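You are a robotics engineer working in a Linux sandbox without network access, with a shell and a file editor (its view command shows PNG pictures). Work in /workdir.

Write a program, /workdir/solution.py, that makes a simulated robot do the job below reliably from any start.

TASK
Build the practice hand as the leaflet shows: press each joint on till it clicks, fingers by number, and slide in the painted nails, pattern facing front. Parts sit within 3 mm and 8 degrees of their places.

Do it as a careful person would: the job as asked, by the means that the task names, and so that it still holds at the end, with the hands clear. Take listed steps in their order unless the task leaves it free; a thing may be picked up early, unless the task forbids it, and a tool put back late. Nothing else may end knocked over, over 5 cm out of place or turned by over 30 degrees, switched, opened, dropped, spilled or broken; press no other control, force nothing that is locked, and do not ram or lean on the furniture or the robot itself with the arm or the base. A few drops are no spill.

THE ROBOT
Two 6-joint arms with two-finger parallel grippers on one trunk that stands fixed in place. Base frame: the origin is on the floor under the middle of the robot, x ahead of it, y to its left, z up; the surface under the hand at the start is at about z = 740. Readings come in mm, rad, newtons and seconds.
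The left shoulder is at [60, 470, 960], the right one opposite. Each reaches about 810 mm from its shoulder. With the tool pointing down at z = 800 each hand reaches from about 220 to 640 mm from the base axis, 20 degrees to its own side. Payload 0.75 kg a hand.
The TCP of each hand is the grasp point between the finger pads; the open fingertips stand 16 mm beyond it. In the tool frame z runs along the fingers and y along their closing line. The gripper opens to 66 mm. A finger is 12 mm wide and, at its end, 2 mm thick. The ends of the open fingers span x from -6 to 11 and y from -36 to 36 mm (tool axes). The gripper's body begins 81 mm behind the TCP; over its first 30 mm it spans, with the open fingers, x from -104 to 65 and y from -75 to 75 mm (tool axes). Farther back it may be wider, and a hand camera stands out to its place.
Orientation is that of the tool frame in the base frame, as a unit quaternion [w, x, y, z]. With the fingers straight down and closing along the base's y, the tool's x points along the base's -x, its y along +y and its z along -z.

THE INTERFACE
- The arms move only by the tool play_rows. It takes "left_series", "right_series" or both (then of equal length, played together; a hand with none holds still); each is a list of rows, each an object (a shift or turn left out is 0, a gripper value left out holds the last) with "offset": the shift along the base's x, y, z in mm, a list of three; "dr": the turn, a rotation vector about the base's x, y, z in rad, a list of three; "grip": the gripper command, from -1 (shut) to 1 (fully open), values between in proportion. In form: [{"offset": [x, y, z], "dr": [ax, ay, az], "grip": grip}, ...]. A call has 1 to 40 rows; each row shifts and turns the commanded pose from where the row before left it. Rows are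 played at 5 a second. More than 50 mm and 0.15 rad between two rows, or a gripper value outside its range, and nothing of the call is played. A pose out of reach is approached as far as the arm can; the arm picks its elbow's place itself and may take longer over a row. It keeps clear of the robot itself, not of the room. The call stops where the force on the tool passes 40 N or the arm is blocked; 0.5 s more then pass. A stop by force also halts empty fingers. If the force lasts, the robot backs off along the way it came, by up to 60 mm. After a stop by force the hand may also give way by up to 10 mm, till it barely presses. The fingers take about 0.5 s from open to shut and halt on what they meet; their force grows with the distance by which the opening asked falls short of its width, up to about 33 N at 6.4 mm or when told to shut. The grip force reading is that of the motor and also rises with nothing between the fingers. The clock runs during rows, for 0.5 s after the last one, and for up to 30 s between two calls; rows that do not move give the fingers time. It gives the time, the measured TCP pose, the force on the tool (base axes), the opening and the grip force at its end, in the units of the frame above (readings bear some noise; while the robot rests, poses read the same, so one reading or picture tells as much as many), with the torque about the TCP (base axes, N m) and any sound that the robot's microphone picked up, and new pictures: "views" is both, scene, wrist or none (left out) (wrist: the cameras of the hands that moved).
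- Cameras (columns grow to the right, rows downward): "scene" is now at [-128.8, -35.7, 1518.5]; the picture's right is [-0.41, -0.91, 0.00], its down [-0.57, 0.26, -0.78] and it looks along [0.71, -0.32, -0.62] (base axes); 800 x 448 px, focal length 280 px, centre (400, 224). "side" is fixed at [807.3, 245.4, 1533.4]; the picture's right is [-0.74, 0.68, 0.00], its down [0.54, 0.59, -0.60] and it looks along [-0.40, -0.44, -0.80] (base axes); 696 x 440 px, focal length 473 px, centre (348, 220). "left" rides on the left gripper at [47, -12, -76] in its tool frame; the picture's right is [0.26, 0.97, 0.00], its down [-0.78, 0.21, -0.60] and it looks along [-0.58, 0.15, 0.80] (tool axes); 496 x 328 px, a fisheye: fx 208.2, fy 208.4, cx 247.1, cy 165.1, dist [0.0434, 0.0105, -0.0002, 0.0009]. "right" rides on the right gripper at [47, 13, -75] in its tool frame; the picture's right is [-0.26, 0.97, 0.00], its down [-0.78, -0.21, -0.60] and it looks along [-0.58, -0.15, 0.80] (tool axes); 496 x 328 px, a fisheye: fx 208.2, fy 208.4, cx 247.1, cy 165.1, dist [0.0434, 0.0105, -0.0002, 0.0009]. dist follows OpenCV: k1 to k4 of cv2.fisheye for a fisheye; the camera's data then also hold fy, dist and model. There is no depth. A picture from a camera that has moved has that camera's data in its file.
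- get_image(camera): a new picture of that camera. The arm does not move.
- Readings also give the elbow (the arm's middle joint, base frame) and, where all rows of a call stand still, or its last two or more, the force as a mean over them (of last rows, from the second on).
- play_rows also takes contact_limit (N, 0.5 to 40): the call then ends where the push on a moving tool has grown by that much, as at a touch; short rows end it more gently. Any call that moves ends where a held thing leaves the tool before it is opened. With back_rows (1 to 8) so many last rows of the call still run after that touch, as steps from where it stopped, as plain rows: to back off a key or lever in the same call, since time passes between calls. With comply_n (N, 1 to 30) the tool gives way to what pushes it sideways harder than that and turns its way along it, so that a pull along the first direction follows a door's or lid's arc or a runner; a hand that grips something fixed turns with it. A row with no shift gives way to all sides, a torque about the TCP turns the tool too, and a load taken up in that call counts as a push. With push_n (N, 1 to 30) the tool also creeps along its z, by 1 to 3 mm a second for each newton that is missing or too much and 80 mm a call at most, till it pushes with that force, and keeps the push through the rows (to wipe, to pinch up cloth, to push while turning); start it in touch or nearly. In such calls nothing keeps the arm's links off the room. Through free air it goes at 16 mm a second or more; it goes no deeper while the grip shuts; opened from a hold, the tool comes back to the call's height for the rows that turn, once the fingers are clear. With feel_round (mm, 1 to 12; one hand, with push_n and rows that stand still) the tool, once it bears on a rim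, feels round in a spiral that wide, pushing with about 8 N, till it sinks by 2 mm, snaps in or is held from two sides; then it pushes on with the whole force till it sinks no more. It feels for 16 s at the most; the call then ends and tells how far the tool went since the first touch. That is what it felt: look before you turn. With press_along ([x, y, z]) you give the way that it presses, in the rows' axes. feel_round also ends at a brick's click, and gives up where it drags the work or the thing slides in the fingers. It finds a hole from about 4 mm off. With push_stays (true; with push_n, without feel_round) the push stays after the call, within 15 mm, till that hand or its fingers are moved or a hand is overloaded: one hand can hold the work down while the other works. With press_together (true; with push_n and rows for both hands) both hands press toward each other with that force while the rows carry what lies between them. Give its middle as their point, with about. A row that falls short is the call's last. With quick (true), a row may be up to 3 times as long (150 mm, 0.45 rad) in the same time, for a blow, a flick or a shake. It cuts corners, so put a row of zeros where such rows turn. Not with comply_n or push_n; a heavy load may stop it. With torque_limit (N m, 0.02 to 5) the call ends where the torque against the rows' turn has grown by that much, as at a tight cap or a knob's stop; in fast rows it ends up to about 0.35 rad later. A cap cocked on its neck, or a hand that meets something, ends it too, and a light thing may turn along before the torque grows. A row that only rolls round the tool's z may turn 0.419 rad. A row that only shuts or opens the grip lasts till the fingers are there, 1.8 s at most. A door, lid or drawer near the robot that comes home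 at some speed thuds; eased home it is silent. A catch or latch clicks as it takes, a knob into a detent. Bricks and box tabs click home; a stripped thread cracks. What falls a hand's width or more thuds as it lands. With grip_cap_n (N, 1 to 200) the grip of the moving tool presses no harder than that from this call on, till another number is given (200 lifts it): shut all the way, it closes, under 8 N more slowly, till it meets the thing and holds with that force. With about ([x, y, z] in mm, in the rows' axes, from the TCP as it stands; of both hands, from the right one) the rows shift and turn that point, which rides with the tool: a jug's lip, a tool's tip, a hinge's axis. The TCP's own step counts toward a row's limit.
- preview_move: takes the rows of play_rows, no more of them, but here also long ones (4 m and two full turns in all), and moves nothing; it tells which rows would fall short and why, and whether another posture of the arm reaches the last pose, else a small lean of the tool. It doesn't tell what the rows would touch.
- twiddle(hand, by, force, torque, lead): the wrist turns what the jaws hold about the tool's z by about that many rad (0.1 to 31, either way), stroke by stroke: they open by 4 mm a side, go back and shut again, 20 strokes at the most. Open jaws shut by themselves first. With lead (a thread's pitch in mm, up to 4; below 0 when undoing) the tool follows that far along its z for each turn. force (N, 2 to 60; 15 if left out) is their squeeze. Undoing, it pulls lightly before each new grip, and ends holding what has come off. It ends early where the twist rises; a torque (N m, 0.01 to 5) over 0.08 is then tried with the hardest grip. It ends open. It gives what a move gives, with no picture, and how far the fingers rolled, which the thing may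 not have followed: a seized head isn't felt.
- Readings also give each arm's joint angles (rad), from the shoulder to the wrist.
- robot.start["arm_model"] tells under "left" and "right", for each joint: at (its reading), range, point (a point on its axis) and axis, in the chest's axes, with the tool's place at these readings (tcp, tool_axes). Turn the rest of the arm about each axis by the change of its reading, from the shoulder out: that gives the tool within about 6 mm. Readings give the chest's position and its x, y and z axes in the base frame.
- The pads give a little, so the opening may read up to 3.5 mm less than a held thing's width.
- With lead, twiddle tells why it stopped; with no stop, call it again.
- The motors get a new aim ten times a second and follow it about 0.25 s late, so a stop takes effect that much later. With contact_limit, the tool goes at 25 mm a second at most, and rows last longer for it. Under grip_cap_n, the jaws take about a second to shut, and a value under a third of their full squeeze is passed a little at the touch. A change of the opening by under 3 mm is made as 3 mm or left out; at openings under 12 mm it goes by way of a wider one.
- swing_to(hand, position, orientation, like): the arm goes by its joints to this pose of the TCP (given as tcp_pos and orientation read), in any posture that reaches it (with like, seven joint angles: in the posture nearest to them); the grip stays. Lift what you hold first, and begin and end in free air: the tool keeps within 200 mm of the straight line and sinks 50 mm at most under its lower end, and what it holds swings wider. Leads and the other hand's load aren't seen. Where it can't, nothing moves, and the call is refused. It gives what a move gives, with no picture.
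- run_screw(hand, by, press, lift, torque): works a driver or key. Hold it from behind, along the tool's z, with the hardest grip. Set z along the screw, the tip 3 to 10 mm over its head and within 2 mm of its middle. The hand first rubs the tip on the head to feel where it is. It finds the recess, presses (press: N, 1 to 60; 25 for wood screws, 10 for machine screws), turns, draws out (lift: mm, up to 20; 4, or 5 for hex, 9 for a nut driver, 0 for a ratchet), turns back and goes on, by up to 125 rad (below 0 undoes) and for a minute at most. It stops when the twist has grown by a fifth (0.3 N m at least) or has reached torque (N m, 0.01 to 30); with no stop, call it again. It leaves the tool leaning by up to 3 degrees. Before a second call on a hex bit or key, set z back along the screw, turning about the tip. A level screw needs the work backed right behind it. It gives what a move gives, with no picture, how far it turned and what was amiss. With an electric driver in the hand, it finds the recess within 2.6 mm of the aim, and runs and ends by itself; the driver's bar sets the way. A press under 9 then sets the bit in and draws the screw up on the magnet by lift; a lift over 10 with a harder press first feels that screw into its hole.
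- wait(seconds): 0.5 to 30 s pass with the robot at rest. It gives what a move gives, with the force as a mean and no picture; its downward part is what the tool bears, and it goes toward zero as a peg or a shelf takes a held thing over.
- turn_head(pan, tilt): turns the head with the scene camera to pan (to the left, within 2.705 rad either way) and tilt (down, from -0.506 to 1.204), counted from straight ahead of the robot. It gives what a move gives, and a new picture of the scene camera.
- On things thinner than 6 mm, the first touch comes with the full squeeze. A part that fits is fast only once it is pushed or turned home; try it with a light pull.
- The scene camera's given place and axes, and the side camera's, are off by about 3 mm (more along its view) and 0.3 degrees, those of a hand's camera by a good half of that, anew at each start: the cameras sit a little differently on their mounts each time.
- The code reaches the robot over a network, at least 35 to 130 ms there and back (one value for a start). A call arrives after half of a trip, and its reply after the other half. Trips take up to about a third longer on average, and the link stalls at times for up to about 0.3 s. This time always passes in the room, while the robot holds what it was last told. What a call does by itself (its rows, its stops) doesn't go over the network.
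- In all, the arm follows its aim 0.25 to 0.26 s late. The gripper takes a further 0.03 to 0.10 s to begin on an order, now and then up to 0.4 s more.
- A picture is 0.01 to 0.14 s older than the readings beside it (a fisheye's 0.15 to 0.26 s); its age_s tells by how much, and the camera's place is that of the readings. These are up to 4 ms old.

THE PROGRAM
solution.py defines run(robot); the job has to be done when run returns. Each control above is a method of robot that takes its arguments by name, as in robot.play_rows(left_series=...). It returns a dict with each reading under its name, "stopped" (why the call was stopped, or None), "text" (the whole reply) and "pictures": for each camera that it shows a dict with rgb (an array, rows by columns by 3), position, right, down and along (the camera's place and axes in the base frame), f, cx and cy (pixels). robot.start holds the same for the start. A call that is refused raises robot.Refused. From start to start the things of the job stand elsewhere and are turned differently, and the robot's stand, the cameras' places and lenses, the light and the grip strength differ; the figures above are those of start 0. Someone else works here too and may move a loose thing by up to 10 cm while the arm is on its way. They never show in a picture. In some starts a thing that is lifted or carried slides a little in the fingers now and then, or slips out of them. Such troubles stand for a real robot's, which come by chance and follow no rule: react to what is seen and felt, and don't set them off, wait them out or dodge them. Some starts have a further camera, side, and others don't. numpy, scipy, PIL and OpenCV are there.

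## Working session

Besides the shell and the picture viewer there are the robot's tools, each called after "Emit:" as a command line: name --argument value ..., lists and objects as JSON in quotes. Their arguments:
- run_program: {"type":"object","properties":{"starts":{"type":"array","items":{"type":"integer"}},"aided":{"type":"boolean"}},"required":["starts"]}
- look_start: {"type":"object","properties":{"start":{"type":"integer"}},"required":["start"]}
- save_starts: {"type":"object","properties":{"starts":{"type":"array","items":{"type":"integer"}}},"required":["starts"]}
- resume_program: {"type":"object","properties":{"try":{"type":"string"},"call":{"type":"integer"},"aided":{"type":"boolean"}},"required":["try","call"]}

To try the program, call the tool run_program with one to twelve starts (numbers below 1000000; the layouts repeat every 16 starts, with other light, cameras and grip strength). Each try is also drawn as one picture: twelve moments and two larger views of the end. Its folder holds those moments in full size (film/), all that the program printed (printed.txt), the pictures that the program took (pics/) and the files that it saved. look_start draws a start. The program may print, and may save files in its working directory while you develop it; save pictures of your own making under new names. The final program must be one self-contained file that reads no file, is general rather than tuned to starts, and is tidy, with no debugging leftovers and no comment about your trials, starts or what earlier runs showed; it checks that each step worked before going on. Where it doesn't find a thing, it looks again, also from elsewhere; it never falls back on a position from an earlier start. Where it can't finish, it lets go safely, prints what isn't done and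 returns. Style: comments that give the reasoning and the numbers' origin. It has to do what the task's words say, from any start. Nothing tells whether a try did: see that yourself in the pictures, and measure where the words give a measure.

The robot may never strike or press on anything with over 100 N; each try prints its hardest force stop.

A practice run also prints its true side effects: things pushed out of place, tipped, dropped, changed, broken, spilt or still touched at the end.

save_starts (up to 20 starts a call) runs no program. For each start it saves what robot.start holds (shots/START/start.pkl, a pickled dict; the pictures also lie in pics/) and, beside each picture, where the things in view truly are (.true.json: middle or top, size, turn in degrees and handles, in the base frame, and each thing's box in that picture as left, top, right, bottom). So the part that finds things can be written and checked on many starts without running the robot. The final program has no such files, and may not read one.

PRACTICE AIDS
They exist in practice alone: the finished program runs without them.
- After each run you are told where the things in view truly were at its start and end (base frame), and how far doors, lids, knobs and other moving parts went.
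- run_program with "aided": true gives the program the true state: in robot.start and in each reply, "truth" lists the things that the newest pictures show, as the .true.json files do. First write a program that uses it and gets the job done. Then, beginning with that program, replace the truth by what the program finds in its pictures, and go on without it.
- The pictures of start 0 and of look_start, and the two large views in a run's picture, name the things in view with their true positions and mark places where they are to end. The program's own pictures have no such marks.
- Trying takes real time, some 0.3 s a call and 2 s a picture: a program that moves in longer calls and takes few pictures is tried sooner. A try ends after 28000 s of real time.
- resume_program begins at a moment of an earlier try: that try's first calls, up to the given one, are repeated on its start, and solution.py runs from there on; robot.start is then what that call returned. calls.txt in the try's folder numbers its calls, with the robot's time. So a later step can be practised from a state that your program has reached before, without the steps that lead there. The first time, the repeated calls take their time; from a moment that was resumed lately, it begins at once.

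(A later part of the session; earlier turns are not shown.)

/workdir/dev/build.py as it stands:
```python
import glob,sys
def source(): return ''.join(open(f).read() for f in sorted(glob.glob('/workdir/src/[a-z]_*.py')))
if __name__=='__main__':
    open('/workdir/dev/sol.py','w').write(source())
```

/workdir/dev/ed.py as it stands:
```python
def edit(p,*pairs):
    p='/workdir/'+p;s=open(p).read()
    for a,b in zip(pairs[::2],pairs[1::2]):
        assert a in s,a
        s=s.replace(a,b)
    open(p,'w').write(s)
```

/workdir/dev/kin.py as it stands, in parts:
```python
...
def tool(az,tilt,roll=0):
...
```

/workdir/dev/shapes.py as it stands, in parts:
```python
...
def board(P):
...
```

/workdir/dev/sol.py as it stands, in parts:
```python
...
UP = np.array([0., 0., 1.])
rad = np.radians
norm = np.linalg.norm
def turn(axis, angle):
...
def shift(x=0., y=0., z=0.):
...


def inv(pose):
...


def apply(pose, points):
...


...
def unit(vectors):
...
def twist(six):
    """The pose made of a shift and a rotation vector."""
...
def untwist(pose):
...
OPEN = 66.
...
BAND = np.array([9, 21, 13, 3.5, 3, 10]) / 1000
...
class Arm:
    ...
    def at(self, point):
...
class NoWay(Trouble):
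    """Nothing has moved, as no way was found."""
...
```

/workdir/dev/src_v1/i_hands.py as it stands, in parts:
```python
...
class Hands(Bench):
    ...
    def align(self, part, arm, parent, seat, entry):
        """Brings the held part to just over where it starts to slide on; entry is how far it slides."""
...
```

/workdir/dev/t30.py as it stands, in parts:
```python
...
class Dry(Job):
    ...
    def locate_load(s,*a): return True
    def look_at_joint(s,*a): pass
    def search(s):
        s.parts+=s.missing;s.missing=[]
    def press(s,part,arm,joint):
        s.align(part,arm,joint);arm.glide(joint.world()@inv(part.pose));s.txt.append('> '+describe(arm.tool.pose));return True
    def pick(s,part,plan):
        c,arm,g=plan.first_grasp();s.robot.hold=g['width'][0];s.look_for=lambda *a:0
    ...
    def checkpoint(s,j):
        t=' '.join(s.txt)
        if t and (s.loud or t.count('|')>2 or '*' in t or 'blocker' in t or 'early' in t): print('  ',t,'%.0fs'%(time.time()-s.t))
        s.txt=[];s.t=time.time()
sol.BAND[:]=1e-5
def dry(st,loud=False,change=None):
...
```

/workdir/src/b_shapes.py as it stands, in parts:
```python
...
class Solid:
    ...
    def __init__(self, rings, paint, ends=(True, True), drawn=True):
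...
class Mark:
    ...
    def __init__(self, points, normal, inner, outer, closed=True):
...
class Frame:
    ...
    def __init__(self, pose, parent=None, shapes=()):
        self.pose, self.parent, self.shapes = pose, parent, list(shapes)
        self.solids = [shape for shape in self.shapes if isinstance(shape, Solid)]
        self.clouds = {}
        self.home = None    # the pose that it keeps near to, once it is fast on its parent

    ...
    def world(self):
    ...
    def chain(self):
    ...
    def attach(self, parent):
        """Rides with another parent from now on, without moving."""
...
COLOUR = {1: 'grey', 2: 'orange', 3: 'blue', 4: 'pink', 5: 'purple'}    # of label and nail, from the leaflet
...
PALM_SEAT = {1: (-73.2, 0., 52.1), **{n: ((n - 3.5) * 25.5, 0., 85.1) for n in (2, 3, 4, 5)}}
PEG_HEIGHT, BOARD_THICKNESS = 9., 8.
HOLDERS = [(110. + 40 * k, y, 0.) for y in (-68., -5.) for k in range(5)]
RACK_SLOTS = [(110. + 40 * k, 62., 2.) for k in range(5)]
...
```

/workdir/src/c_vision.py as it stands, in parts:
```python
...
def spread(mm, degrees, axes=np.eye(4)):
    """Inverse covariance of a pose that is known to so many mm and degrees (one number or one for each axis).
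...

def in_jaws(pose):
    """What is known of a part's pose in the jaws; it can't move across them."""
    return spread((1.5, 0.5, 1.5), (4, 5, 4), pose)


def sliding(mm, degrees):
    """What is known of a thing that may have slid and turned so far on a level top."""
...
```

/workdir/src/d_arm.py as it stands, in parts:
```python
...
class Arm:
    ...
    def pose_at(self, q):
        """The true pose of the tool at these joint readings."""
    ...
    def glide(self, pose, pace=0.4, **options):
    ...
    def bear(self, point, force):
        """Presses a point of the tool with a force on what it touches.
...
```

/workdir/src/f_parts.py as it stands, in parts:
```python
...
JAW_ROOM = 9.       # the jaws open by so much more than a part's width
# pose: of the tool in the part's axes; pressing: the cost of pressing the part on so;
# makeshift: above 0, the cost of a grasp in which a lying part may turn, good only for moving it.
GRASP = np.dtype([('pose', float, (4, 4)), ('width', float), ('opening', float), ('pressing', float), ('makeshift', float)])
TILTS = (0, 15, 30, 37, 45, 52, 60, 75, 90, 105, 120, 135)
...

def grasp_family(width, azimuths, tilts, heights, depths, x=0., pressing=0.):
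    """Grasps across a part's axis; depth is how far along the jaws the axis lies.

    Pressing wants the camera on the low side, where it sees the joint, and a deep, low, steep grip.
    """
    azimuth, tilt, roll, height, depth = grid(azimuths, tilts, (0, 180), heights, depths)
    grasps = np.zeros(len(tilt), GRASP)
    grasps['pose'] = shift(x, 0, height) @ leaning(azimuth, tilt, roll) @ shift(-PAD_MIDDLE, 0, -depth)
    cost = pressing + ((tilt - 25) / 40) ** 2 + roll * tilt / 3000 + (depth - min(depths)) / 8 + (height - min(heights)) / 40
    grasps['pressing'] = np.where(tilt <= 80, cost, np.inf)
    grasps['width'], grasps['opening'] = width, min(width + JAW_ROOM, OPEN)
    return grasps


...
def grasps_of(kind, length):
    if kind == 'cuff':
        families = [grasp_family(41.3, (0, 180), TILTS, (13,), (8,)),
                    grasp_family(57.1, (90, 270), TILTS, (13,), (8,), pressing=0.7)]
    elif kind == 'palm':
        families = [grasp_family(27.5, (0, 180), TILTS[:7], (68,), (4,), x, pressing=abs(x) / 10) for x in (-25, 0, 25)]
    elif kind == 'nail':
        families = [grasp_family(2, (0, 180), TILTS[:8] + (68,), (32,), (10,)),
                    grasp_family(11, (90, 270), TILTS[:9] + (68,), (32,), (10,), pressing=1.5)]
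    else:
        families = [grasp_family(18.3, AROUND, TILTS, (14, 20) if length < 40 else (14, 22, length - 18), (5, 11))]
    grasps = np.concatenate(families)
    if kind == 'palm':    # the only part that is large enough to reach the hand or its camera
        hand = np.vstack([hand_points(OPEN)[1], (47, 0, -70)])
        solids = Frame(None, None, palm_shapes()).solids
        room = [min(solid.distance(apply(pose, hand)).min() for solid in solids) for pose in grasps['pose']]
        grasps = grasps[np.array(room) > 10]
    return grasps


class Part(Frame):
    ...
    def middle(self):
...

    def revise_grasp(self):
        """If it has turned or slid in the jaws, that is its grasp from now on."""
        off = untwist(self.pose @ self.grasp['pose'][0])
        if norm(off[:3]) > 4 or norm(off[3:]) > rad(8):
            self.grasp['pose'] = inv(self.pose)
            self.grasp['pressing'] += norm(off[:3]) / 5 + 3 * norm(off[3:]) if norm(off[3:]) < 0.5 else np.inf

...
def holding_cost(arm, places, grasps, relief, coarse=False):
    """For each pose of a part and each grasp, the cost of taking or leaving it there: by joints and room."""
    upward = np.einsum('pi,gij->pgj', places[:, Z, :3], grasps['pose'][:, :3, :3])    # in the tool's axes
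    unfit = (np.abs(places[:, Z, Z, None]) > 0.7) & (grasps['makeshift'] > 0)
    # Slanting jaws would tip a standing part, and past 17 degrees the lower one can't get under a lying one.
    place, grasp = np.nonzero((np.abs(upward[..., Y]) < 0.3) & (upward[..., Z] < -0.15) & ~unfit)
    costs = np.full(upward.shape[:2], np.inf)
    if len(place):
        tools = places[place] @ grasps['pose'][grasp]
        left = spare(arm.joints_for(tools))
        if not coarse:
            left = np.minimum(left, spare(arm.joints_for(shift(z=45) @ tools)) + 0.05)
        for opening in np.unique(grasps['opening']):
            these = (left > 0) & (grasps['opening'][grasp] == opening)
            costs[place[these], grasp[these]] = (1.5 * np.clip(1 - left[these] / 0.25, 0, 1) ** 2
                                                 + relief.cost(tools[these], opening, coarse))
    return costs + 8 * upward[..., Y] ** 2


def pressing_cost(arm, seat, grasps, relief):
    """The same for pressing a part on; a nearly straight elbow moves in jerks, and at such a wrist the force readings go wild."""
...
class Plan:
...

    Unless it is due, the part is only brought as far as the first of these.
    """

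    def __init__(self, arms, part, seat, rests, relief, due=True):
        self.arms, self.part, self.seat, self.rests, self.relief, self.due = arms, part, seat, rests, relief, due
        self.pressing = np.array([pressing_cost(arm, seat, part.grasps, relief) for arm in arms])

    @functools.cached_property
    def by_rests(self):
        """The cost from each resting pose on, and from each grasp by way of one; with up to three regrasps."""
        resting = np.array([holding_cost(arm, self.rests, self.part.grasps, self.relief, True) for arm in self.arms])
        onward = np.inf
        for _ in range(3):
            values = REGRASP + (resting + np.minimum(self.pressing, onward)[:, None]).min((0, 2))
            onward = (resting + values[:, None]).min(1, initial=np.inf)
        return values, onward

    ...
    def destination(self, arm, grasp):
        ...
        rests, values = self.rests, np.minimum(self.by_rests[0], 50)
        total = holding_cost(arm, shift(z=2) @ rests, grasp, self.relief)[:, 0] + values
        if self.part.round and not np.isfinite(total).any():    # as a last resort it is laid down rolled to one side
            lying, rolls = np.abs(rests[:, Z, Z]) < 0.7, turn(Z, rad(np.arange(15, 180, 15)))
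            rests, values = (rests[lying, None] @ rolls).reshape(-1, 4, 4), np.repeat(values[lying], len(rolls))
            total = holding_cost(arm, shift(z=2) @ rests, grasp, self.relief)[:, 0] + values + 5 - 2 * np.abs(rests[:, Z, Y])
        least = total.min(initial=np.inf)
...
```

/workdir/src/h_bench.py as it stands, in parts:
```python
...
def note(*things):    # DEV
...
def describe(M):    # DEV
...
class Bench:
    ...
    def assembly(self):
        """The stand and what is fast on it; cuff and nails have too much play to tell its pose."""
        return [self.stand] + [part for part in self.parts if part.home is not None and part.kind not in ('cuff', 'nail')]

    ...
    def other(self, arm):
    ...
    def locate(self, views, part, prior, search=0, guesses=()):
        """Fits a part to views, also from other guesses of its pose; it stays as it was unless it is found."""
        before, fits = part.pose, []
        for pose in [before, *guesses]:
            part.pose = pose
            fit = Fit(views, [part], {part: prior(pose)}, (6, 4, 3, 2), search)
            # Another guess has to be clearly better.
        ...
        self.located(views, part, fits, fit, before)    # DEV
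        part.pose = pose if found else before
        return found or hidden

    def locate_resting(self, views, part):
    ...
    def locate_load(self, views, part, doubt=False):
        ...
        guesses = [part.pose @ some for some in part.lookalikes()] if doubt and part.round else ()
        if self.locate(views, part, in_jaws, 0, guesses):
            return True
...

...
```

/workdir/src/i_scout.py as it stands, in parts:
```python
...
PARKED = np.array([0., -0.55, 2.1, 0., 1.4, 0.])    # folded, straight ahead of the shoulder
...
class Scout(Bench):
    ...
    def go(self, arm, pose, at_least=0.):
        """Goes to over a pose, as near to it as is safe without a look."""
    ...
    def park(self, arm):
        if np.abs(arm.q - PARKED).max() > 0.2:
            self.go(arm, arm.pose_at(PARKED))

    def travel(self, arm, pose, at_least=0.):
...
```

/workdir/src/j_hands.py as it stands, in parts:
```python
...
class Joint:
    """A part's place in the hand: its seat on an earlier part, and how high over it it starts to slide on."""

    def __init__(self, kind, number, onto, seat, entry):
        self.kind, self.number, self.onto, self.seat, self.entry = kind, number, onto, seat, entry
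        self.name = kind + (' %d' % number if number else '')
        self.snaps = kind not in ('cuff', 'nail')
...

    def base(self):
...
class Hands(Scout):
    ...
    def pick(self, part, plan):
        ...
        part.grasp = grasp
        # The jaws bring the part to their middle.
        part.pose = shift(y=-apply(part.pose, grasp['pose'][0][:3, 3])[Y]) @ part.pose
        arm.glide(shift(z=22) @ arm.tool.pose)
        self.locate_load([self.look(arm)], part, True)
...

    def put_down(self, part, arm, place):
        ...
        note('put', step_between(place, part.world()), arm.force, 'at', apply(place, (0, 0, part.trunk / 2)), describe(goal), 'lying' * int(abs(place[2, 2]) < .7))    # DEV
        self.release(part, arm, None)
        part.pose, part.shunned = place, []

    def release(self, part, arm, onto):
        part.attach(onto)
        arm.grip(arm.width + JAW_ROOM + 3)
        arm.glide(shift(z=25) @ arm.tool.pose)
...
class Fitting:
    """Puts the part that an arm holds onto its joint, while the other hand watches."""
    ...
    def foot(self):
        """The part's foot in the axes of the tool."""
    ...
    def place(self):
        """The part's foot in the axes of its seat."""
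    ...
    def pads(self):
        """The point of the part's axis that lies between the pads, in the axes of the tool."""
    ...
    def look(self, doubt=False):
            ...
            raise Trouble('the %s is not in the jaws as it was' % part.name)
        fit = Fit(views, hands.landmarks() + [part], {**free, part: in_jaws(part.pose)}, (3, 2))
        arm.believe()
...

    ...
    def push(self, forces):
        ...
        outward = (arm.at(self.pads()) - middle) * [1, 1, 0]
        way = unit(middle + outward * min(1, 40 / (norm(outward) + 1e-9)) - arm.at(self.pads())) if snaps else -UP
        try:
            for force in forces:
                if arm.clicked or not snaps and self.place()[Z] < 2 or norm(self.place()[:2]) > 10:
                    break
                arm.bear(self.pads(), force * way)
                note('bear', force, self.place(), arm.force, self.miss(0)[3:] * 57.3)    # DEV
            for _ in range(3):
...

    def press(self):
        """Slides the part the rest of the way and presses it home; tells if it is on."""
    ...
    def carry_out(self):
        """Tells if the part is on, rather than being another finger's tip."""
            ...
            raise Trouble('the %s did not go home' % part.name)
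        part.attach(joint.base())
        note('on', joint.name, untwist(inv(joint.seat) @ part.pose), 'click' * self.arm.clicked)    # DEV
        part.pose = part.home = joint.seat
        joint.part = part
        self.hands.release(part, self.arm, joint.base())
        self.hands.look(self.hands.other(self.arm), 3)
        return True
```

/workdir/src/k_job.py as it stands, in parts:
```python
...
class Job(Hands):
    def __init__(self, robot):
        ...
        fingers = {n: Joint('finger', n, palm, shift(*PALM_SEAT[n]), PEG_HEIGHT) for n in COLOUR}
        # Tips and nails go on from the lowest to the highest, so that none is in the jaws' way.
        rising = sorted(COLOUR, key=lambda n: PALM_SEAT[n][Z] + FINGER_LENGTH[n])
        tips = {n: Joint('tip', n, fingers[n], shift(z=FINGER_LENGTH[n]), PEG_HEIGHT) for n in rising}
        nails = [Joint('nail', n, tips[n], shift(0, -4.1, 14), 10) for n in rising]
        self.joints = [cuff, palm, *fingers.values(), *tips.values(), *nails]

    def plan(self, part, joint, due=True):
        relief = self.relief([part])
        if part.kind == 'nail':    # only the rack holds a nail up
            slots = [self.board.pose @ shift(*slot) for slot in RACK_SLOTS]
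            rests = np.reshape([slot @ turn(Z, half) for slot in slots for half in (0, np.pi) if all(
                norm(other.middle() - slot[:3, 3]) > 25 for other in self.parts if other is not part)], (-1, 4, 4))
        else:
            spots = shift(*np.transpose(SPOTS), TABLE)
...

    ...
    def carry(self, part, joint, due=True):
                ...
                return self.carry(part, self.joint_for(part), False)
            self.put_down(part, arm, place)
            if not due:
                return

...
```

```bash
cd /workdir && cp -r src dev/src_v2 && python - <<'E'
import sys; sys.path.insert(0,'dev')
from ed import edit
edit('src/b_shapes.py',"# the pose that it keeps near to, once it is fast on its parent","# the pose that it keeps near to, while it is held or fast on its parent")
edit('src/c_vision.py','''def in_jaws(pose):
    """What is known of a part's pose in the jaws; it can't move across them."""
    return spread((1.5, 0.5, 1.5), (4, 5, 4), pose)


''','')
edit('src/f_parts.py',
'''# pose: of the tool in the part's axes; pressing: the cost of pressing the part on so;
# makeshift: above 0, the cost of a grasp in which a lying part may turn, good only for moving it.
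GRASP = np.dtype([('pose', float, (4, 4)), ('width', float), ('opening', float), ('pressing', float), ('makeshift', float)])''',
'''# pose: of the tool in the part's axes; risk: the cost of holding the part so; pressing: that of pressing it on so;
# makeshift: above 0, the cost of a grasp in which a lying part may turn, good only for moving it.
GRASP = np.dtype([('pose', float, (4, 4))] + [(name, float) for name in ('width', 'opening', 'risk', 'pressing', 'makeshift')])''',
"x=0., pressing=0.):","x=0., risk=0.):",
"cost = pressing + ((tilt","cost = ((tilt",
"grasps['width'], grasps['opening'] = width, min(width + JAW_ROOM, OPEN)","grasps['width'], grasps['opening'], grasps['risk'] = width, min(width + JAW_ROOM, OPEN), risk",
"(13,), (8,), pressing=0.7)]","(13,), (8,), risk=0.4)]",
"x, pressing=abs(x) / 10)","x, risk=abs(x) / 20)",
'''    elif kind == 'nail':
        families''','''    elif kind == 'nail':    # by its edges a nail may spring out, so that is for one that has fallen
        families''',
"(32,), (10,), pressing=1.5)]","(32,), (10,), risk=6)]",
'''    def revise_grasp(self):
        """If it has turned or slid in the jaws, that is its grasp from now on."""
        off = untwist(self.pose @ self.grasp['pose'][0])
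        if norm(off[:3]) > 4 or norm(off[3:]) > rad(8):
            self.grasp['pose'] = inv(self.pose)
''','''    def in_jaws(self, pose):
        """What is known of its pose in the jaws: it can't move across them, and a flat nail can only swing."""
        askew = 1.2 if self.kind == 'nail' and self.grasp['width'] < 5 else 4
        return spread((1.5, 0.5, 1.5), (askew, 5, askew), pose)

    def revise_grasp(self):
        """If it has turned or slid in the jaws, that is its grasp from now on."""
        off = untwist(self.pose @ self.grasp['pose'][0])
        if norm(off[:3]) > 4 or norm(off[3:]) > rad(8):
            self.grasp['pose'], self.home = inv(self.pose), self.pose
''',
"return costs + 8 * upward[..., Y] ** 2","return costs + 8 * upward[..., Y] ** 2 + grasps['risk']",
'''    @functools.cached_property
    def by_rests(self):
        """The cost from each resting pose on, and from each grasp by way of one; with up to three regrasps."""
        resting = np.array([holding_cost(arm, self.rests, self.part.grasps, self.relief, True) for arm in self.arms])
''','''    def resting_cost(self, arm, rests, grasps, coarse=False):
        if self.part.kind == 'nail':    # it has to be fitted into its rests
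            return np.array([pressing_cost(arm, rest, grasps, self.relief) for rest in rests])
        return holding_cost(arm, shift(z=2) @ rests, grasps, self.relief, coarse)

    @functools.cached_property
    def by_rests(self):
        """The cost from each resting pose on, and from each grasp by way of one; with up to three regrasps."""
        resting = np.array([self.resting_cost(arm, self.rests, self.part.grasps, True) for arm in self.arms])
''',
"total = holding_cost(arm, shift(z=2) @ rests, grasp, self.relief)[:, 0] + values\n","total = self.resting_cost(arm, rests, grasp)[:, 0] + values\n",
"total = holding_cost(arm, shift(z=2) @ rests, grasp, self.relief)[:, 0] + values + 5","total = self.resting_cost(arm, rests, grasp)[:, 0] + values + 5",
)
edit('src/h_bench.py',
"[part for part in self.parts if part.home is not None and part.kind not in ('cuff', 'nail')]","[part for part in self.parts if self.stand in part.chain() and part.kind not in ('cuff', 'nail')]",
'''        before, fits = part.pose, []
        for pose in [before, *guesses]:
            part.pose = pose
''','''        before, home, fits = part.pose, part.home, []
        for pose in [before, *guesses]:
            part.pose, part.home = pose, None if fits else home
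''',
'''        part.pose = pose if found else before
''','''        part.pose = pose if found else before
        part.home = pose if found and home is not None and fit is not fits[0][1] else home
''',
"self.locate(views, part, in_jaws, 0, guesses)","self.locate(views, part, part.in_jaws, 0, guesses)")
edit('src/j_hands.py',
'''    def __init__(self, kind, number, onto, seat, entry):
        self.kind, self.number, self.onto, self.seat, self.entry = kind, number, onto, seat, entry
''','''    def __init__(self, kind, number, onto, seat, entry, final=True):
        self.kind, self.number, self.onto, self.seat, self.entry = kind, number, onto, seat, entry
        self.final = final    # rather than a place to stand a nail in meanwhile
''',
'''        # The jaws bring the part to their middle.
        part.pose = shift(y=-apply(part.pose, grasp['pose'][0][:3, 3])[Y]) @ part.pose
''','''        # The jaws bring the part to their middle and set it square to their pads.
        off = untwist(part.pose @ grasp['pose'][0]) * [1, 0, 1, 0, 1, 0]
        part.pose = part.home = twist(off) @ inv(grasp['pose'][0])
''',
'''        self.release(part, arm, None)
        part.pose, part.shunned = place, []

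    def release(self, part, arm, onto):
        part.attach(onto)
''','''        self.release(part, arm, place)

    def release(self, part, arm, pose, onto=None):
        part.parent, part.pose, part.home, part.shunned = onto, pose, pose if onto else None, []
''',
"part: in_jaws(part.pose)}","part: part.in_jaws(part.pose)}",
'''        way = unit(middle + outward * min(1, 40 / (norm(outward) + 1e-9)) - arm.at(self.pads())) if snaps else -UP
        try:
            for force in forces:
                if arm.clicked or not snaps and self.place()[Z] < 2 or norm(self.place()[:2]) > 10:
                    break
                arm.bear(self.pads(), force * way)
''','''        way = unit(middle + outward * min(1, 28 / (norm(outward) + 1e-9)) - arm.at(self.pads())) if snaps else -UP
        start = arm.at(self.foot())
        try:
            for force in forces:
                strayed = (arm.at(self.foot()) - start) * [1, 1, 0]
                if arm.clicked or not snaps and self.place()[Z] < 2 or norm(strayed) > 8:
                    break
                arm.bear(self.pads(), force * way - snaps * strayed)    # 1 N a mm against tipping and sliding
''',
'''        part.attach(joint.base())
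        note('on', joint.name, untwist(inv(joint.seat) @ part.pose), 'click' * self.arm.clicked)    # DEV
        part.pose = part.home = joint.seat
        joint.part = part
        self.hands.release(part, self.arm, joint.base())
''','''        note('on', joint.name, untwist(inv(joint.world()) @ part.world()), 'click' * self.arm.clicked, 'meanwhile' * (not joint.final))    # DEV
        if joint.final:
            joint.part = part
            self.hands.release(part, self.arm, joint.seat, joint.base())
        else:
            self.hands.release(part, self.arm, joint.world())
''')
edit('src/k_job.py',
'''        # Tips and nails go on from the lowest to the highest, so that none is in the jaws' way.
''','''        # The tips go on from the lowest to the highest, so that none is in the jaws' way.
''',
'''        nails = [Joint('nail', n, tips[n], shift(0, -4.1, 14), 10) for n in rising]
        self.joints = [cuff, palm, *fingers.values(), *tips.values(), *nails]

    def plan(self, part, joint, due=True):
        relief = self.relief([part])
        if part.kind == 'nail':    # only the rack holds a nail up
            slots = [self.board.pose @ shift(*slot) for slot in RACK_SLOTS]
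            rests = np.reshape([slot @ turn(Z, half) for slot in slots for half in (0, np.pi) if all(
                norm(other.middle() - slot[:3, 3]) > 25 for other in self.parts if other is not part)], (-1, 4, 4))
''','''        # Only the right hand reaches the rack, and the farther pockets are at the end of its reach.
        # So a nail may change hands in a nearer one, and the nearest is filled last.
        nails = [Joint('nail', n, tips[n], POCKET, 10) for n in (1, 2, 4, 3, 5)]
        self.joints = [cuff, palm, *fingers.values(), *tips.values(), *nails]
        self.stations = [Joint('nail', n, tips[n], POCKET, 10, False) for n in COLOUR] + [
            Joint('nail', 0, self.board, shift(*slot) @ turn(Z, half), 10, False) for slot in RACK_SLOTS for half in (0, np.pi)]

    def plan(self, part, joint, due=True):
        relief = self.relief([part])
        if part.kind == 'nail':
            taken = [joint.world()] + [other.world() for other in self.parts if other.kind == 'nail' and other is not part]
            rests = np.array([station.world() for station in self.stations if station.base() and all(
                norm((station.world() - pose)[:3, 3]) > 12 for pose in taken)])
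''',
'''            self.put_down(part, arm, place)
''','''            if part.kind == 'nail':
                Fitting(self, part, arm, min(self.stations, key=lambda station: norm(station.world() - place))).carry_out()
            else:
                self.put_down(part, arm, place)
''')
edit('src/b_shapes.py',"PEG_HEIGHT, BOARD_THICKNESS","POCKET = shift(0, -4.1, 14)                                             # a nail's seat in its tip\nPEG_HEIGHT, BOARD_THICKNESS")
edit('dev/t30.py','''    def look_at_joint(s,*a): pass
''','',
'''    def press(s,part,arm,joint):
        s.align(part,arm,joint);arm.glide(joint.world()@inv(part.pose));s.txt.append('> '+describe(arm.tool.pose));return True
''','',
'sol.BAND[:]=1e-5','''def press(s):
    s.arm.glide(s.joint.world()@inv(s.part.pose));s.hands.txt.append('> '+('' if s.joint.final else 'station%d '%s.joint.number)+describe(s.arm.tool.pose));return True
Fitting.press=press;Fitting.look=lambda *a:0
sol.BAND[:]=1e-5''',
"'early' in t)","'early' in t or 'nail' in t)")
E
python dev/build.py && time python dev/t30.py 4 0
```

```text
== start 4 17
   | tip@510,-371 5.1 r az149 t15H | tip@390,-60 2.6 r az90 t45 | tip@390,-60 0.1 r az-15 t37 > az74 t37 5s
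   | tip@573,-209 6.5 r az-40 t10H* | tip@345,-60 3.2 r az90 t53 | tip@345,-160 0.7 r az149 t52 > az75 t52 6s
   | tip@677,-247 7.3 r az13 t30* | tip@390,-60 3.2 r az90 t45 | tip@390,-60 0.7 r az-15 t37 > az75 t37 5s
   | nail 1@605,-238 6.4 r az90 t52 > station2 az89 t52 | nail 1@538,-9 0.9 l az-90 t60 > az-90 t60 1s
   | nail 2@605,-318 5.1 r az90 t30 > station0 az90 t30 | nail 2@605,-238 1.7 r az90 t52 > az90 t52 1s
   | nail 4@605,-158 1.1 r az90 t45 > az89 t45 0s
   | nail 3@605,-198 1.5 r az90 t52 > az89 t52 0s
   | nail 5@605,-278 0.5 r az90 t37 > az89 t37 0s
The hand is built.
   calls 595 rows 4389 spare 0.02 36s
== start 0 17
   | finger 1@467,-430 5.7 r az-134 t1 | finger 1@345,-60 3.2 r az90 t53 | finger 1@345,40 0.7 l az-135 t52 > az-74 t52 6s
finger 2: there is no clear way for the left hand
finger 2: there is no clear way for the left hand
finger 2: there is no clear way for the left hand
finger 2: there is no clear way for the left hand
finger 2: there is no clear way for the left hand
finger 2: there is no clear way for the left hand
finger 2: there is no clear way for the left hand
finger 2: there is no clear way for the left hand
finger 2: there is no clear way for the left hand
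finger 2: there is no clear way for the left hand
finger 2: there is no clear way for the left hand
finger 2: there is no clear way for the left hand
GIVE UP the finger 2 could not be put on
Not done: finger 2, finger 3, finger 4, finger 5, tip 1, tip 5, tip 2, tip 4, tip 3, nail 1, nail 2, nail 4, nail 3, nail 5
   calls 153 rows 1131 spare 0.08 36s
real	1m12.500s
user	1m9.591s
sys	0m3.174s
```

```bash
cd /workdir && cat > dev/t46.py <<'E'
from t30 import *
import traceback
def rec(s):
    traceback.print_exc(limit=-5);
    for a in s.arms: print(a.hand,a.q,describe(a.tool.pose),a.tool.pose[:3,3])
    import pickle;global W;W=s;raise SystemExit
Dry.recover=rec
dry(int(sys.argv[1]),True)
E
python dev/t46.py 0 2>&1 | tail -40
```

```text
Traceback (most recent call last):
  File "/workdir/dev/sol.py", line 1854, in pick
    self.travel(arm, planned, LOOKING_HEIGHT)
    ~~~~~~~~~~~^^^^^^^^^^^^^^^^^^^^^^^^^^^^^^
  File "/workdir/dev/sol.py", line 1699, in travel
    self.park(self.other(arm))
    ~~~~~~~~~^^^^^^^^^^^^^^^^^
  File "/workdir/dev/sol.py", line 1695, in park
    self.go(arm, arm.pose_at(PARKED))
    ~~~~~~~^^^^^^^^^^^^^^^^^^^^^^^^^^
  File "/workdir/dev/sol.py", line 1686, in go
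    up, across = way_to(arm, pose, self.relief([held], self.other(arm)), load, at_least)
                 ~~~~~~^^^^^^^^^^^^^^^^^^^^^^^^^^^^^^^^^^^^^^^^^^^^^^^^^^^^^^^^^^^^^^^^^
  File "/workdir/dev/sol.py", line 1008, in way_to
    raise NoWay('there is no clear way for the %s hand' % arm.hand)
sol.NoWay: there is no clear way for the left hand
== start 0 17
   | cuff@501,26 2.7 r az29 t37H | cuff@345,-160 0.1 r az-75 t37 ('watch', 'az-29 t60', np.int64(185)) > az90 t37 2s
   | palm@588,72 3.3 l az-90 t52 | palm@390,-60 0.1 r az89 t37 ('watch', 'az-29 t72', np.int64(185)) > az90 t37 1s
   | finger 1@467,-430 5.7 r az-134 t1 | finger 1@345,-60 3.2 r az90 t53 | finger 1@345,40 0.7 l az-135 t52 ('watch', 'az59 t35', np.int64(160)) > az-74 t52 6s
finger 2: there is no clear way for the left hand
right [ 0.66  0.6   1.28  0.34  0.71 -0.58] az60 t35 [514.74 -60.84 916.93]
left [ 0.66  0.9   0.98  0.88  0.67 -1.2 ] az-75 t52 [542.54 -23.08 884.95]
```

```bash
cd /workdir && python - <<'E'
import sys; sys.path.insert(0,'dev')
from ed import edit
edit('src/i_scout.py','''        if np.abs(arm.q - PARKED).max() > 0.2:
            self.go(arm, arm.pose_at(PARKED))
''','''        """If the other hand is over this one, it has to go first; if both are caught, this one backs out."""
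        for _ in range(3):
            for some in (arm, self.other(arm)):
                if np.abs(arm.q - PARKED).max() < 0.2:
                    return
                try:
                    self.go(some, some.pose_at(PARKED))
                except NoWay:
                    if some is not arm:
                        arm.glide(arm.tool.pose @ shift(z=-25))
        raise NoWay('the %s hand finds no way out' % arm.hand)
''')
E
python dev/build.py && (python dev/t30.py 0 2 5 6 > v/d1.txt 2>&1 & python dev/t30.py 1 3 7 8 > v/d2.txt 2>&1; wait; cat v/d1.txt v/d2.txt | cut -c1-220)
```

```text
== start 0 17
   | finger 1@467,-430 5.7 r az-134 t1 | finger 1@345,-60 3.2 r az90 t53 | finger 1@345,40 0.7 l az-135 t52 > az-74 t52 6s
   | tip@524,-183 5.6 r az69 t29H | tip@345,-60 3.1 r az135 t45 | tip@345,40 0.6 l az-135 t45 > az-59 t45 6s
   | tip@525,-238 6.6 r az33 t0* | tip@390,-60 2.7 r az90 t45 | tip@390,-60 0.2 r az-29 t37 > az59 t37 6s
   | tip@662,-341 6.4 r az18 t19 | tip@390,-160 2.9 r az120 t45 | tip@390,-60 0.4 r az0 t45 > az90 t45 6s
   | nail 1@605,-288 8.8 r az90 t37 > station2 az90 t37 | nail 1@538,-59 2.0 l az-90 t75 > az-90 t75 1s
   | nail 2@605,-368 5.0 r az90 t15 > station0 az89 t15 | nail 2@605,-288 2.1 r az90 t37 > az90 t37 1s
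   | nail 4@605,-208 0.5 r az90 t45 > az89 t45 0s
   | nail 3@605,-248 0.6 r az90 t45 > az89 t45 0s
   | nail 5@605,-328 0.3 r az90 t30 > az89 t30 0s
The hand is built.
   calls 612 rows 4539 spare 0.01 38s
== start 2 17
   | finger 1@408,-296 5.2 r az150 t16H | finger 1@345,-60 2.8 r az90 t53 | finger 1@345,40 0.2 l az-135 t45 > az-75 t45 6s
   | tip@695,-210 7.2 r az6 t40* | tip@390,-60 3.2 l az-90 t38H | tip@345,-60 0.7 r az149 t37 > az74 t37 6s
   | tip@589,36 7.7 l az-68 t50* | tip@345,40 3.9 l az-135 t45 | tip@345,-60 1.3 r az149 t45 > az90 t45 6s
   | nail 1@605,-238 6.4 r az90 t52 > station2 az89 t52 | nail 1@538,-9 0.9 l az-90 t60 > az-90 t60 1s
   | nail 2@605,-318 5.1 r az90 t30 > station0 az89 t30 | nail 2@605,-238 1.7 r az90 t52 > az89 t52 1s
   | nail 4@605,-158 1.1 r az90 t45 > az89 t45 0s
   | nail 3@605,-198 1.5 r az90 t52 > az90 t52 0s
   | nail 5@605,-278 0.5 r az90 t37 > az89 t37 0s
The hand is built.
   calls 597 rows 4418 spare 0.02 37s
== start 5 17
   | finger 1@404,-308 5.2 r az172 t16H | finger 1@345,-60 2.8 r az90 t53 | finger 1@345,40 0.2 l az-135 t45 > az-75 t45 6s
   | tip@510,-371 7.3 r az-101 t10* | tip@390,-60 2.6 l az-90 t38H | tip@345,-60 0.1 r az149 t37 > az74 t37 6s
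   | tip@633,-222 9.2 r az9 t10* | tip@345,-60 3.2 r az90 t53 | tip@345,-160 0.7 r az149 t52 > az75 t52 6s
   | nail 1@605,-238 6.4 r az90 t52 > station2 az89 t52 | nail 1@538,-9 0.9 l az-90 t60 > az-90 t60 1s
   | nail 2@605,-318 5.1 r az90 t30 > station0 az89 t30 | nail 2@605,-238 1.7 r az90 t52 > az89 t52 1s
   | nail 4@605,-158 1.1 r az90 t45 > az89 t45 0s
   | nail 3@605,-198 1.5 r az90 t52 > az89 t52 0s
   | nail 5@605,-278 0.5 r az90 t37 > az90 t37 0s
The hand is built.
   calls 601 rows 4431 spare 0.01 34s
== start 6 17
   | tip@518,-130 5.2 r az89 t29H | tip@345,-60 2.7 r az135 t45 | tip@345,40 0.2 l az-135 t37 > az-60 t37 5s
   | tip@510,-371 5.1 r az149 t15H | tip@390,-60 2.6 r az90 t45 | tip@390,-60 0.1 r az-15 t37 > az75 t37 5s
   | tip@629,-180 14.8 r az54 t16s* | tip@345,-60 3.2 r az90 t53 | tip@345,-160 0.7 r az149 t52 > az74 t52 6s
   | tip@636,-271 7.0 r az-21 t20* | tip@390,-60 3.2 r az90 t45 | tip@390,-60 0.7 r az-15 t37 > az74 t37 6s
   | tip@458,-47 6.2 r az6 t10H* | tip@390,-60 3.7 r az120 t45 | tip@390,-60 1.2 r az0 t45 > az90 t45 6s
   | nail 1@605,-238 6.4 r az90 t52 > station2 az89 t52 | nail 1@538,-9 0.9 l az-90 t60 > az-90 t60 1s
   | nail 2@605,-318 5.1 r az90 t30 > station0 az90 t30 | nail 2@605,-238 1.7 r az90 t52 > az89 t52 1s
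   | nail 4@605,-158 1.1 r az90 t45 > az90 t45 0s
   | nail 3@605,-198 1.5 r az90 t52 > az89 t52 0s
   | nail 5@605,-278 0.5 r az90 t37 > az89 t37 0s
The hand is built.
   calls 636 rows 4714 spare 0.01 43s
== start 1 17
   | finger 1@397,-273 5.2 r az135 t16H | finger 1@345,-60 2.8 r az90 t53 | finger 1@345,40 0.2 l az-135 t45 > az-75 t45 6s
   | tip@518,-160 6.2 r az128 t14H | tip@390,-60 2.7 l az-90 t38H | tip@390,40 0.2 l az14 t37 > az-60 t37 6s
   | tip@510,-371 5.1 r az149 t15H | tip@390,-60 2.6 r az90 t45 | tip@390,-60 0.1 r az-15 t37 > az75 t37 5s
   | tip@565,-203 5.7 r az73 t14 | tip@345,-60 3.2 r az105 t53 | tip@345,-160 0.7 r az149 t52 > az75 t52 5s
   | tip@487,-407 6.2 r az-36 t0* | tip@390,-60 3.7 r az90 t45 | tip@390,-60 1.2 r az0 t45 > az89 t45 6s
   | nail 1@605,-238 6.4 r az90 t52 > station2 az89 t52 | nail 1@538,-9 0.9 l az-90 t60 > az-90 t60 1s
   | nail 2@605,-318 5.1 r az90 t30 > station0 az89 t30 | nail 2@605,-238 1.7 r az90 t52 > az89 t52 1s
   | nail 4@605,-158 1.1 r az90 t45 > az90 t45 0s
   | nail 3@605,-198 1.5 r az90 t52 > az89 t52 0s
   | nail 5@605,-278 0.5 r az90 t37 > az89 t37 0s
The hand is built.
   calls 639 rows 4773 spare -0.00 44s
== start 3 17
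   | tip@520,-152 6.2 r az28 t14 | tip@390,-60 2.7 l az-90 t38H | tip@390,40 0.2 l az14 t37 > az-60 t37 6s
   | tip@510,-371 5.1 r az149 t15H | tip@390,-60 2.6 r az90 t45 | tip@390,-60 0.1 r az-15 t37 > az75 t37 5s
   | tip@572,-159 7.4 r az59 t16Hs* | tip@390,-160 3.2 r az-45 t53 | tip@345,-160 0.7 r az149 t52 > az75 t52 6s
   | tip@681,-308 6.9 r az-15 t30H* | tip@390,-60 3.2 r az90 t45 | tip@390,-60 0.7 r az-15 t37 > az74 t37 7s
   | tip@497,68 6.8 l az16 t30H* | tip@345,-60 3.7 r az105 t53 | tip@390,-60 1.2 r az14 t45 > az89 t45 7s
   | nail 1@605,-238 6.4 r az90 t52 > station2 az89 t52 | nail 1@538,-9 0.9 l az-90 t60 > az-90 t60 1s
   | nail 2@605,-318 5.1 r az90 t30 > station0 az89 t30 | nail 2@605,-238 1.7 r az90 t52 > az89 t52 1s
   | nail 4@605,-158 1.1 r az90 t45 > az89 t45 0s
   | nail 3@605,-198 1.5 r az90 t52 > az89 t52 0s
   | nail 5@605,-278 0.5 r az90 t37 > az89 t37 0s
The hand is built.
   calls 637 rows 4780 spare 0.02 46s
== start 7 17
   | tip@575,-326 5.4 r az50 t16H | tip@390,-60 2.6 r az90 t45 | tip@390,-60 0.1 r az-15 t37 > az75 t37 6s
   | tip@637,-193 8.5 r az44 t20* | tip@390,-160 3.2 r az-45 t53 | tip@345,-160 0.7 r az149 t52 > az75 t52 6s
   | tip@712,-325 7.4 r az-9 t30H* | tip@390,-60 3.2 r az0 t45 | tip@390,-60 0.7 r az-15 t37 > az74 t37 6s
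   | nail 1@605,-238 6.4 r az90 t52 > station2 az89 t52 | nail 1@538,-9 0.9 l az-90 t60 > az-90 t60 1s
   | nail 2@605,-318 5.1 r az90 t30 > station0 az89 t30 | nail 2@605,-238 1.7 r az90 t52 > az89 t52 1s
   | nail 4@605,-158 1.1 r az90 t45 > az89 t45 0s
   | nail 3@605,-198 1.5 r az90 t52 > az89 t52 0s
   | nail 5@605,-278 0.5 r az90 t37 > az89 t37 0s
The hand is built.
   calls 611 rows 4537 spare 0.02 36s
== start 8 17
   | finger 1@454,-365 6.2 r az-139 t1 | finger 1@390,-60 2.8 l az-90 t38H | finger 1@390,40 0.2 l az14 t45 > az-75 t45 7s
   | tip@559,-161 6.8 r az81 t16s* | tip@390,-60 2.7 r az90 t45 | tip@345,40 0.2 l az-135 t37 > az-60 t37 6s
   | tip@510,-371 5.1 r az149 t15H | tip@390,-60 2.6 r az90 t45 | tip@390,-60 0.1 r az-15 t37 > az75 t37 6s
   | tip@580,-201 7.1 r az0 t10H* | tip@345,-60 3.2 r az90 t53 | tip@345,-160 0.7 r az149 t52 > az75 t52 6s
   | tip@688,-198 8.1 r az20 t30* | tip@390,-60 3.2 r az-14 t38H | tip@390,-60 0.7 r az-15 t37 > az74 t37 6s
   | nail 1@605,-238 6.4 r az90 t52 > station2 az89 t52 | nail 1@538,-9 0.9 l az-90 t60 > az-90 t60 1s
   | nail 2@605,-318 5.1 r az90 t30 > station0 az89 t30 | nail 2@605,-238 1.7 r az90 t52 > az89 t52 1s
   | nail 4@605,-158 1.1 r az90 t45 > az89 t45 0s
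   | nail 3@605,-198 1.5 r az90 t52 > az90 t52 0s
   | nail 5@605,-278 0.5 r az90 t37 > az89 t37 0s
The hand is built.
   calls 639 rows 4686 spare 0.01 45s
```

```bash
cd /workdir && cat > solution.py <<'E'
import sys; sys.path.insert(0,'/workdir/dev')
from rig import go
def run(robot): go(robot,most=4)
E
```

```text
(no output)
```

Emit:
run_program --starts '[23,24]' --aided true

```text
start 23: the program ran to its end; ended at 1397 s after 684 calls; force stops 2, the hardest at 46 N; side effects: ph tip is still touched; picture: runs/045_start23/film.png
truly, at the start (base frame, mm): wrist cuff middle [462.0, 126.0, 759.0], turned 112.0 degrees; painted nail middle [605.0, -238.0, 769.0], turned -90.0 degrees; painted nail middle [605.0, -318.0, 769.0], turned -90.0 degrees; painted nail middle [605.0, -198.0, 769.0], turned -90.0 degrees; painted nail middle [605.0, -158.0, 769.0], turned -90.0 degrees; painted nail middle [605.0, -278.0, 769.0], turned -90.0 degrees; practice palm middle [588.0, 138.0, 795.0], turned -90.0 degrees; practice thumb middle [423.0, -317.0, 751.0], turned -132.0 degrees; practice fingertip middle [638.0, -193.0, 757.0], turned 164.0 degrees; practice finger middle [475.0, -158.0, 774.0], turned -90.0 degrees; practice fingertip middle [518.0, -237.0, 757.0], turned 42.0 degrees; practice finger middle [475.0, -318.0, 779.0], turned -90.0 degrees; practice fingertip middle [458.0, -105.0, 757.0], turned -144.0 degrees; practice finger middle [475.0, -198.0, 776.0], turned -90.0 degrees; practice fingertip middle [575.0, -327.0, 757.0], turned -40.0 degrees; practice finger middle [475.0, -238.0, 770.0], turned -90.0 degrees
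truly, at the end (base frame, mm): wrist cuff middle [544.0, -48.0, 777.0], turned -90.0 degrees; painted nail middle [605.0, -319.0, 769.0], turned -90.0 degrees; painted nail middle [605.0, -159.0, 769.0], turned -90.0 degrees; practice palm middle [543.0, -33.0, 835.0], turned -89.0 degrees; practice thumb middle [380.0, -50.0, 759.0], turned -142.0 degrees; practice fingertip middle [543.0, 24.0, 938.0], turned -89.0 degrees; practice finger middle [543.0, -11.0, 900.0], turned -87.0 degrees; practice fingertip middle [391.0, 34.0, 758.0], turned -136.0 degrees; practice finger middle [543.0, -36.0, 904.0], turned -88.0 degrees; practice fingertip middle [343.0, -68.0, 758.0], turned -143.0 degrees; practice finger middle [544.0, -61.0, 902.0], turned -87.0 degrees; practice fingertip middle [575.0, -328.0, 757.0], turned -40.0 degrees; practice finger middle [544.0, -87.0, 895.0], turned -87.0 degrees; practice fingertip middle [712.0, -326.0, 749.0], turned -70.0 degrees; practice stand middle [544.0, -49.0, 778.0], turned -90.0 degrees; practice work board middle [543.0, -49.0, 753.0], turned -90.0 degrees
finger 1: the finger 1 does not line up
tip 1: the tip looks different from every side
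tip 1: the tip is not in the jaws as it was
stopped early
calls 684 real 1395 s cpu 84

start 24: the program ran to its end; ended at 2292 s after 1187 calls; force stops 0; side effects: none; picture: runs/045_start24/film.png
truly, at the start (base frame, mm): wrist cuff middle [485.0, 155.0, 759.0], turned 166.0 degrees; painted nail middle [605.0, -238.0, 769.0], turned -90.0 degrees; painted nail middle [605.0, -198.0, 769.0], turned -90.0 degrees; painted nail middle [605.0, -158.0, 769.0], turned -90.0 degrees; painted nail middle [605.0, -278.0, 769.0], turned -90.0 degrees; practice palm middle [588.0, 138.0, 795.0], turned -90.0 degrees; practice thumb middle [458.0, -363.0, 748.0], turned 130.0 degrees; practice fingertip middle [581.0, -202.0, 757.0], turned 1.0 degrees; practice finger middle [475.0, -158.0, 774.0], turned -90.0 degrees; practice fingertip middle [560.0, -162.0, 757.0], turned 41.0 degrees; practice finger middle [475.0, -318.0, 779.0], turned -90.0 degrees; practice fingertip middle [518.0, 50.0, 757.0], turned 162.0 degrees; practice finger middle [475.0, -198.0, 776.0], turned -90.0 degrees; practice fingertip middle [688.0, -198.0, 749.0], turned -179.0 degrees; practice finger middle [475.0, -238.0, 770.0], turned -90.0 degrees; practice fingertip middle [561.0, -277.0, 757.0], turned -116.0 degrees
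truly, at the end (base frame, mm): wrist cuff middle [541.0, -48.0, 777.0], turned -87.0 degrees; painted nail middle [534.0, 24.0, 901.0], turned -84.0 degrees; painted nail middle [535.0, -11.0, 951.0], turned -86.0 degrees; painted nail middle [536.0, -36.0, 960.0], turned -89.0 degrees; painted nail middle [537.0, -61.0, 955.0], turned -88.0 degrees; painted nail middle [538.0, -87.0, 942.0], turned -86.0 degrees; practice palm middle [540.0, -32.0, 835.0], turned -88.0 degrees; practice thumb middle [538.0, 25.0, 859.0], turned -87.0 degrees; practice fingertip middle [538.0, 25.0, 886.0], turned -82.0 degrees; practice finger middle [539.0, -10.0, 900.0], turned -87.0 degrees; practice fingertip middle [539.0, -10.0, 936.0], turned -84.0 degrees; practice finger middle [540.0, -35.0, 904.0], turned -87.0 degrees; practice fingertip middle [540.0, -36.0, 945.0], turned -90.0 degrees; practice finger middle [541.0, -61.0, 902.0], turned -87.0 degrees; practice fingertip middle [541.0, -61.0, 940.0], turned -89.0 degrees; practice finger middle [542.0, -86.0, 895.0], turned -86.0 degrees
cuff: the cuff did not go home
cuff: the cuff did not go home
tip 4: the right hand was stopped: stopped in row 12 (right hand): the held thing left the tool; the commanded pose is now the measured one
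tip 4: the tip is not in the jaws as it was
The hand is built.
calls 1187 real 2410 s cpu 118
```

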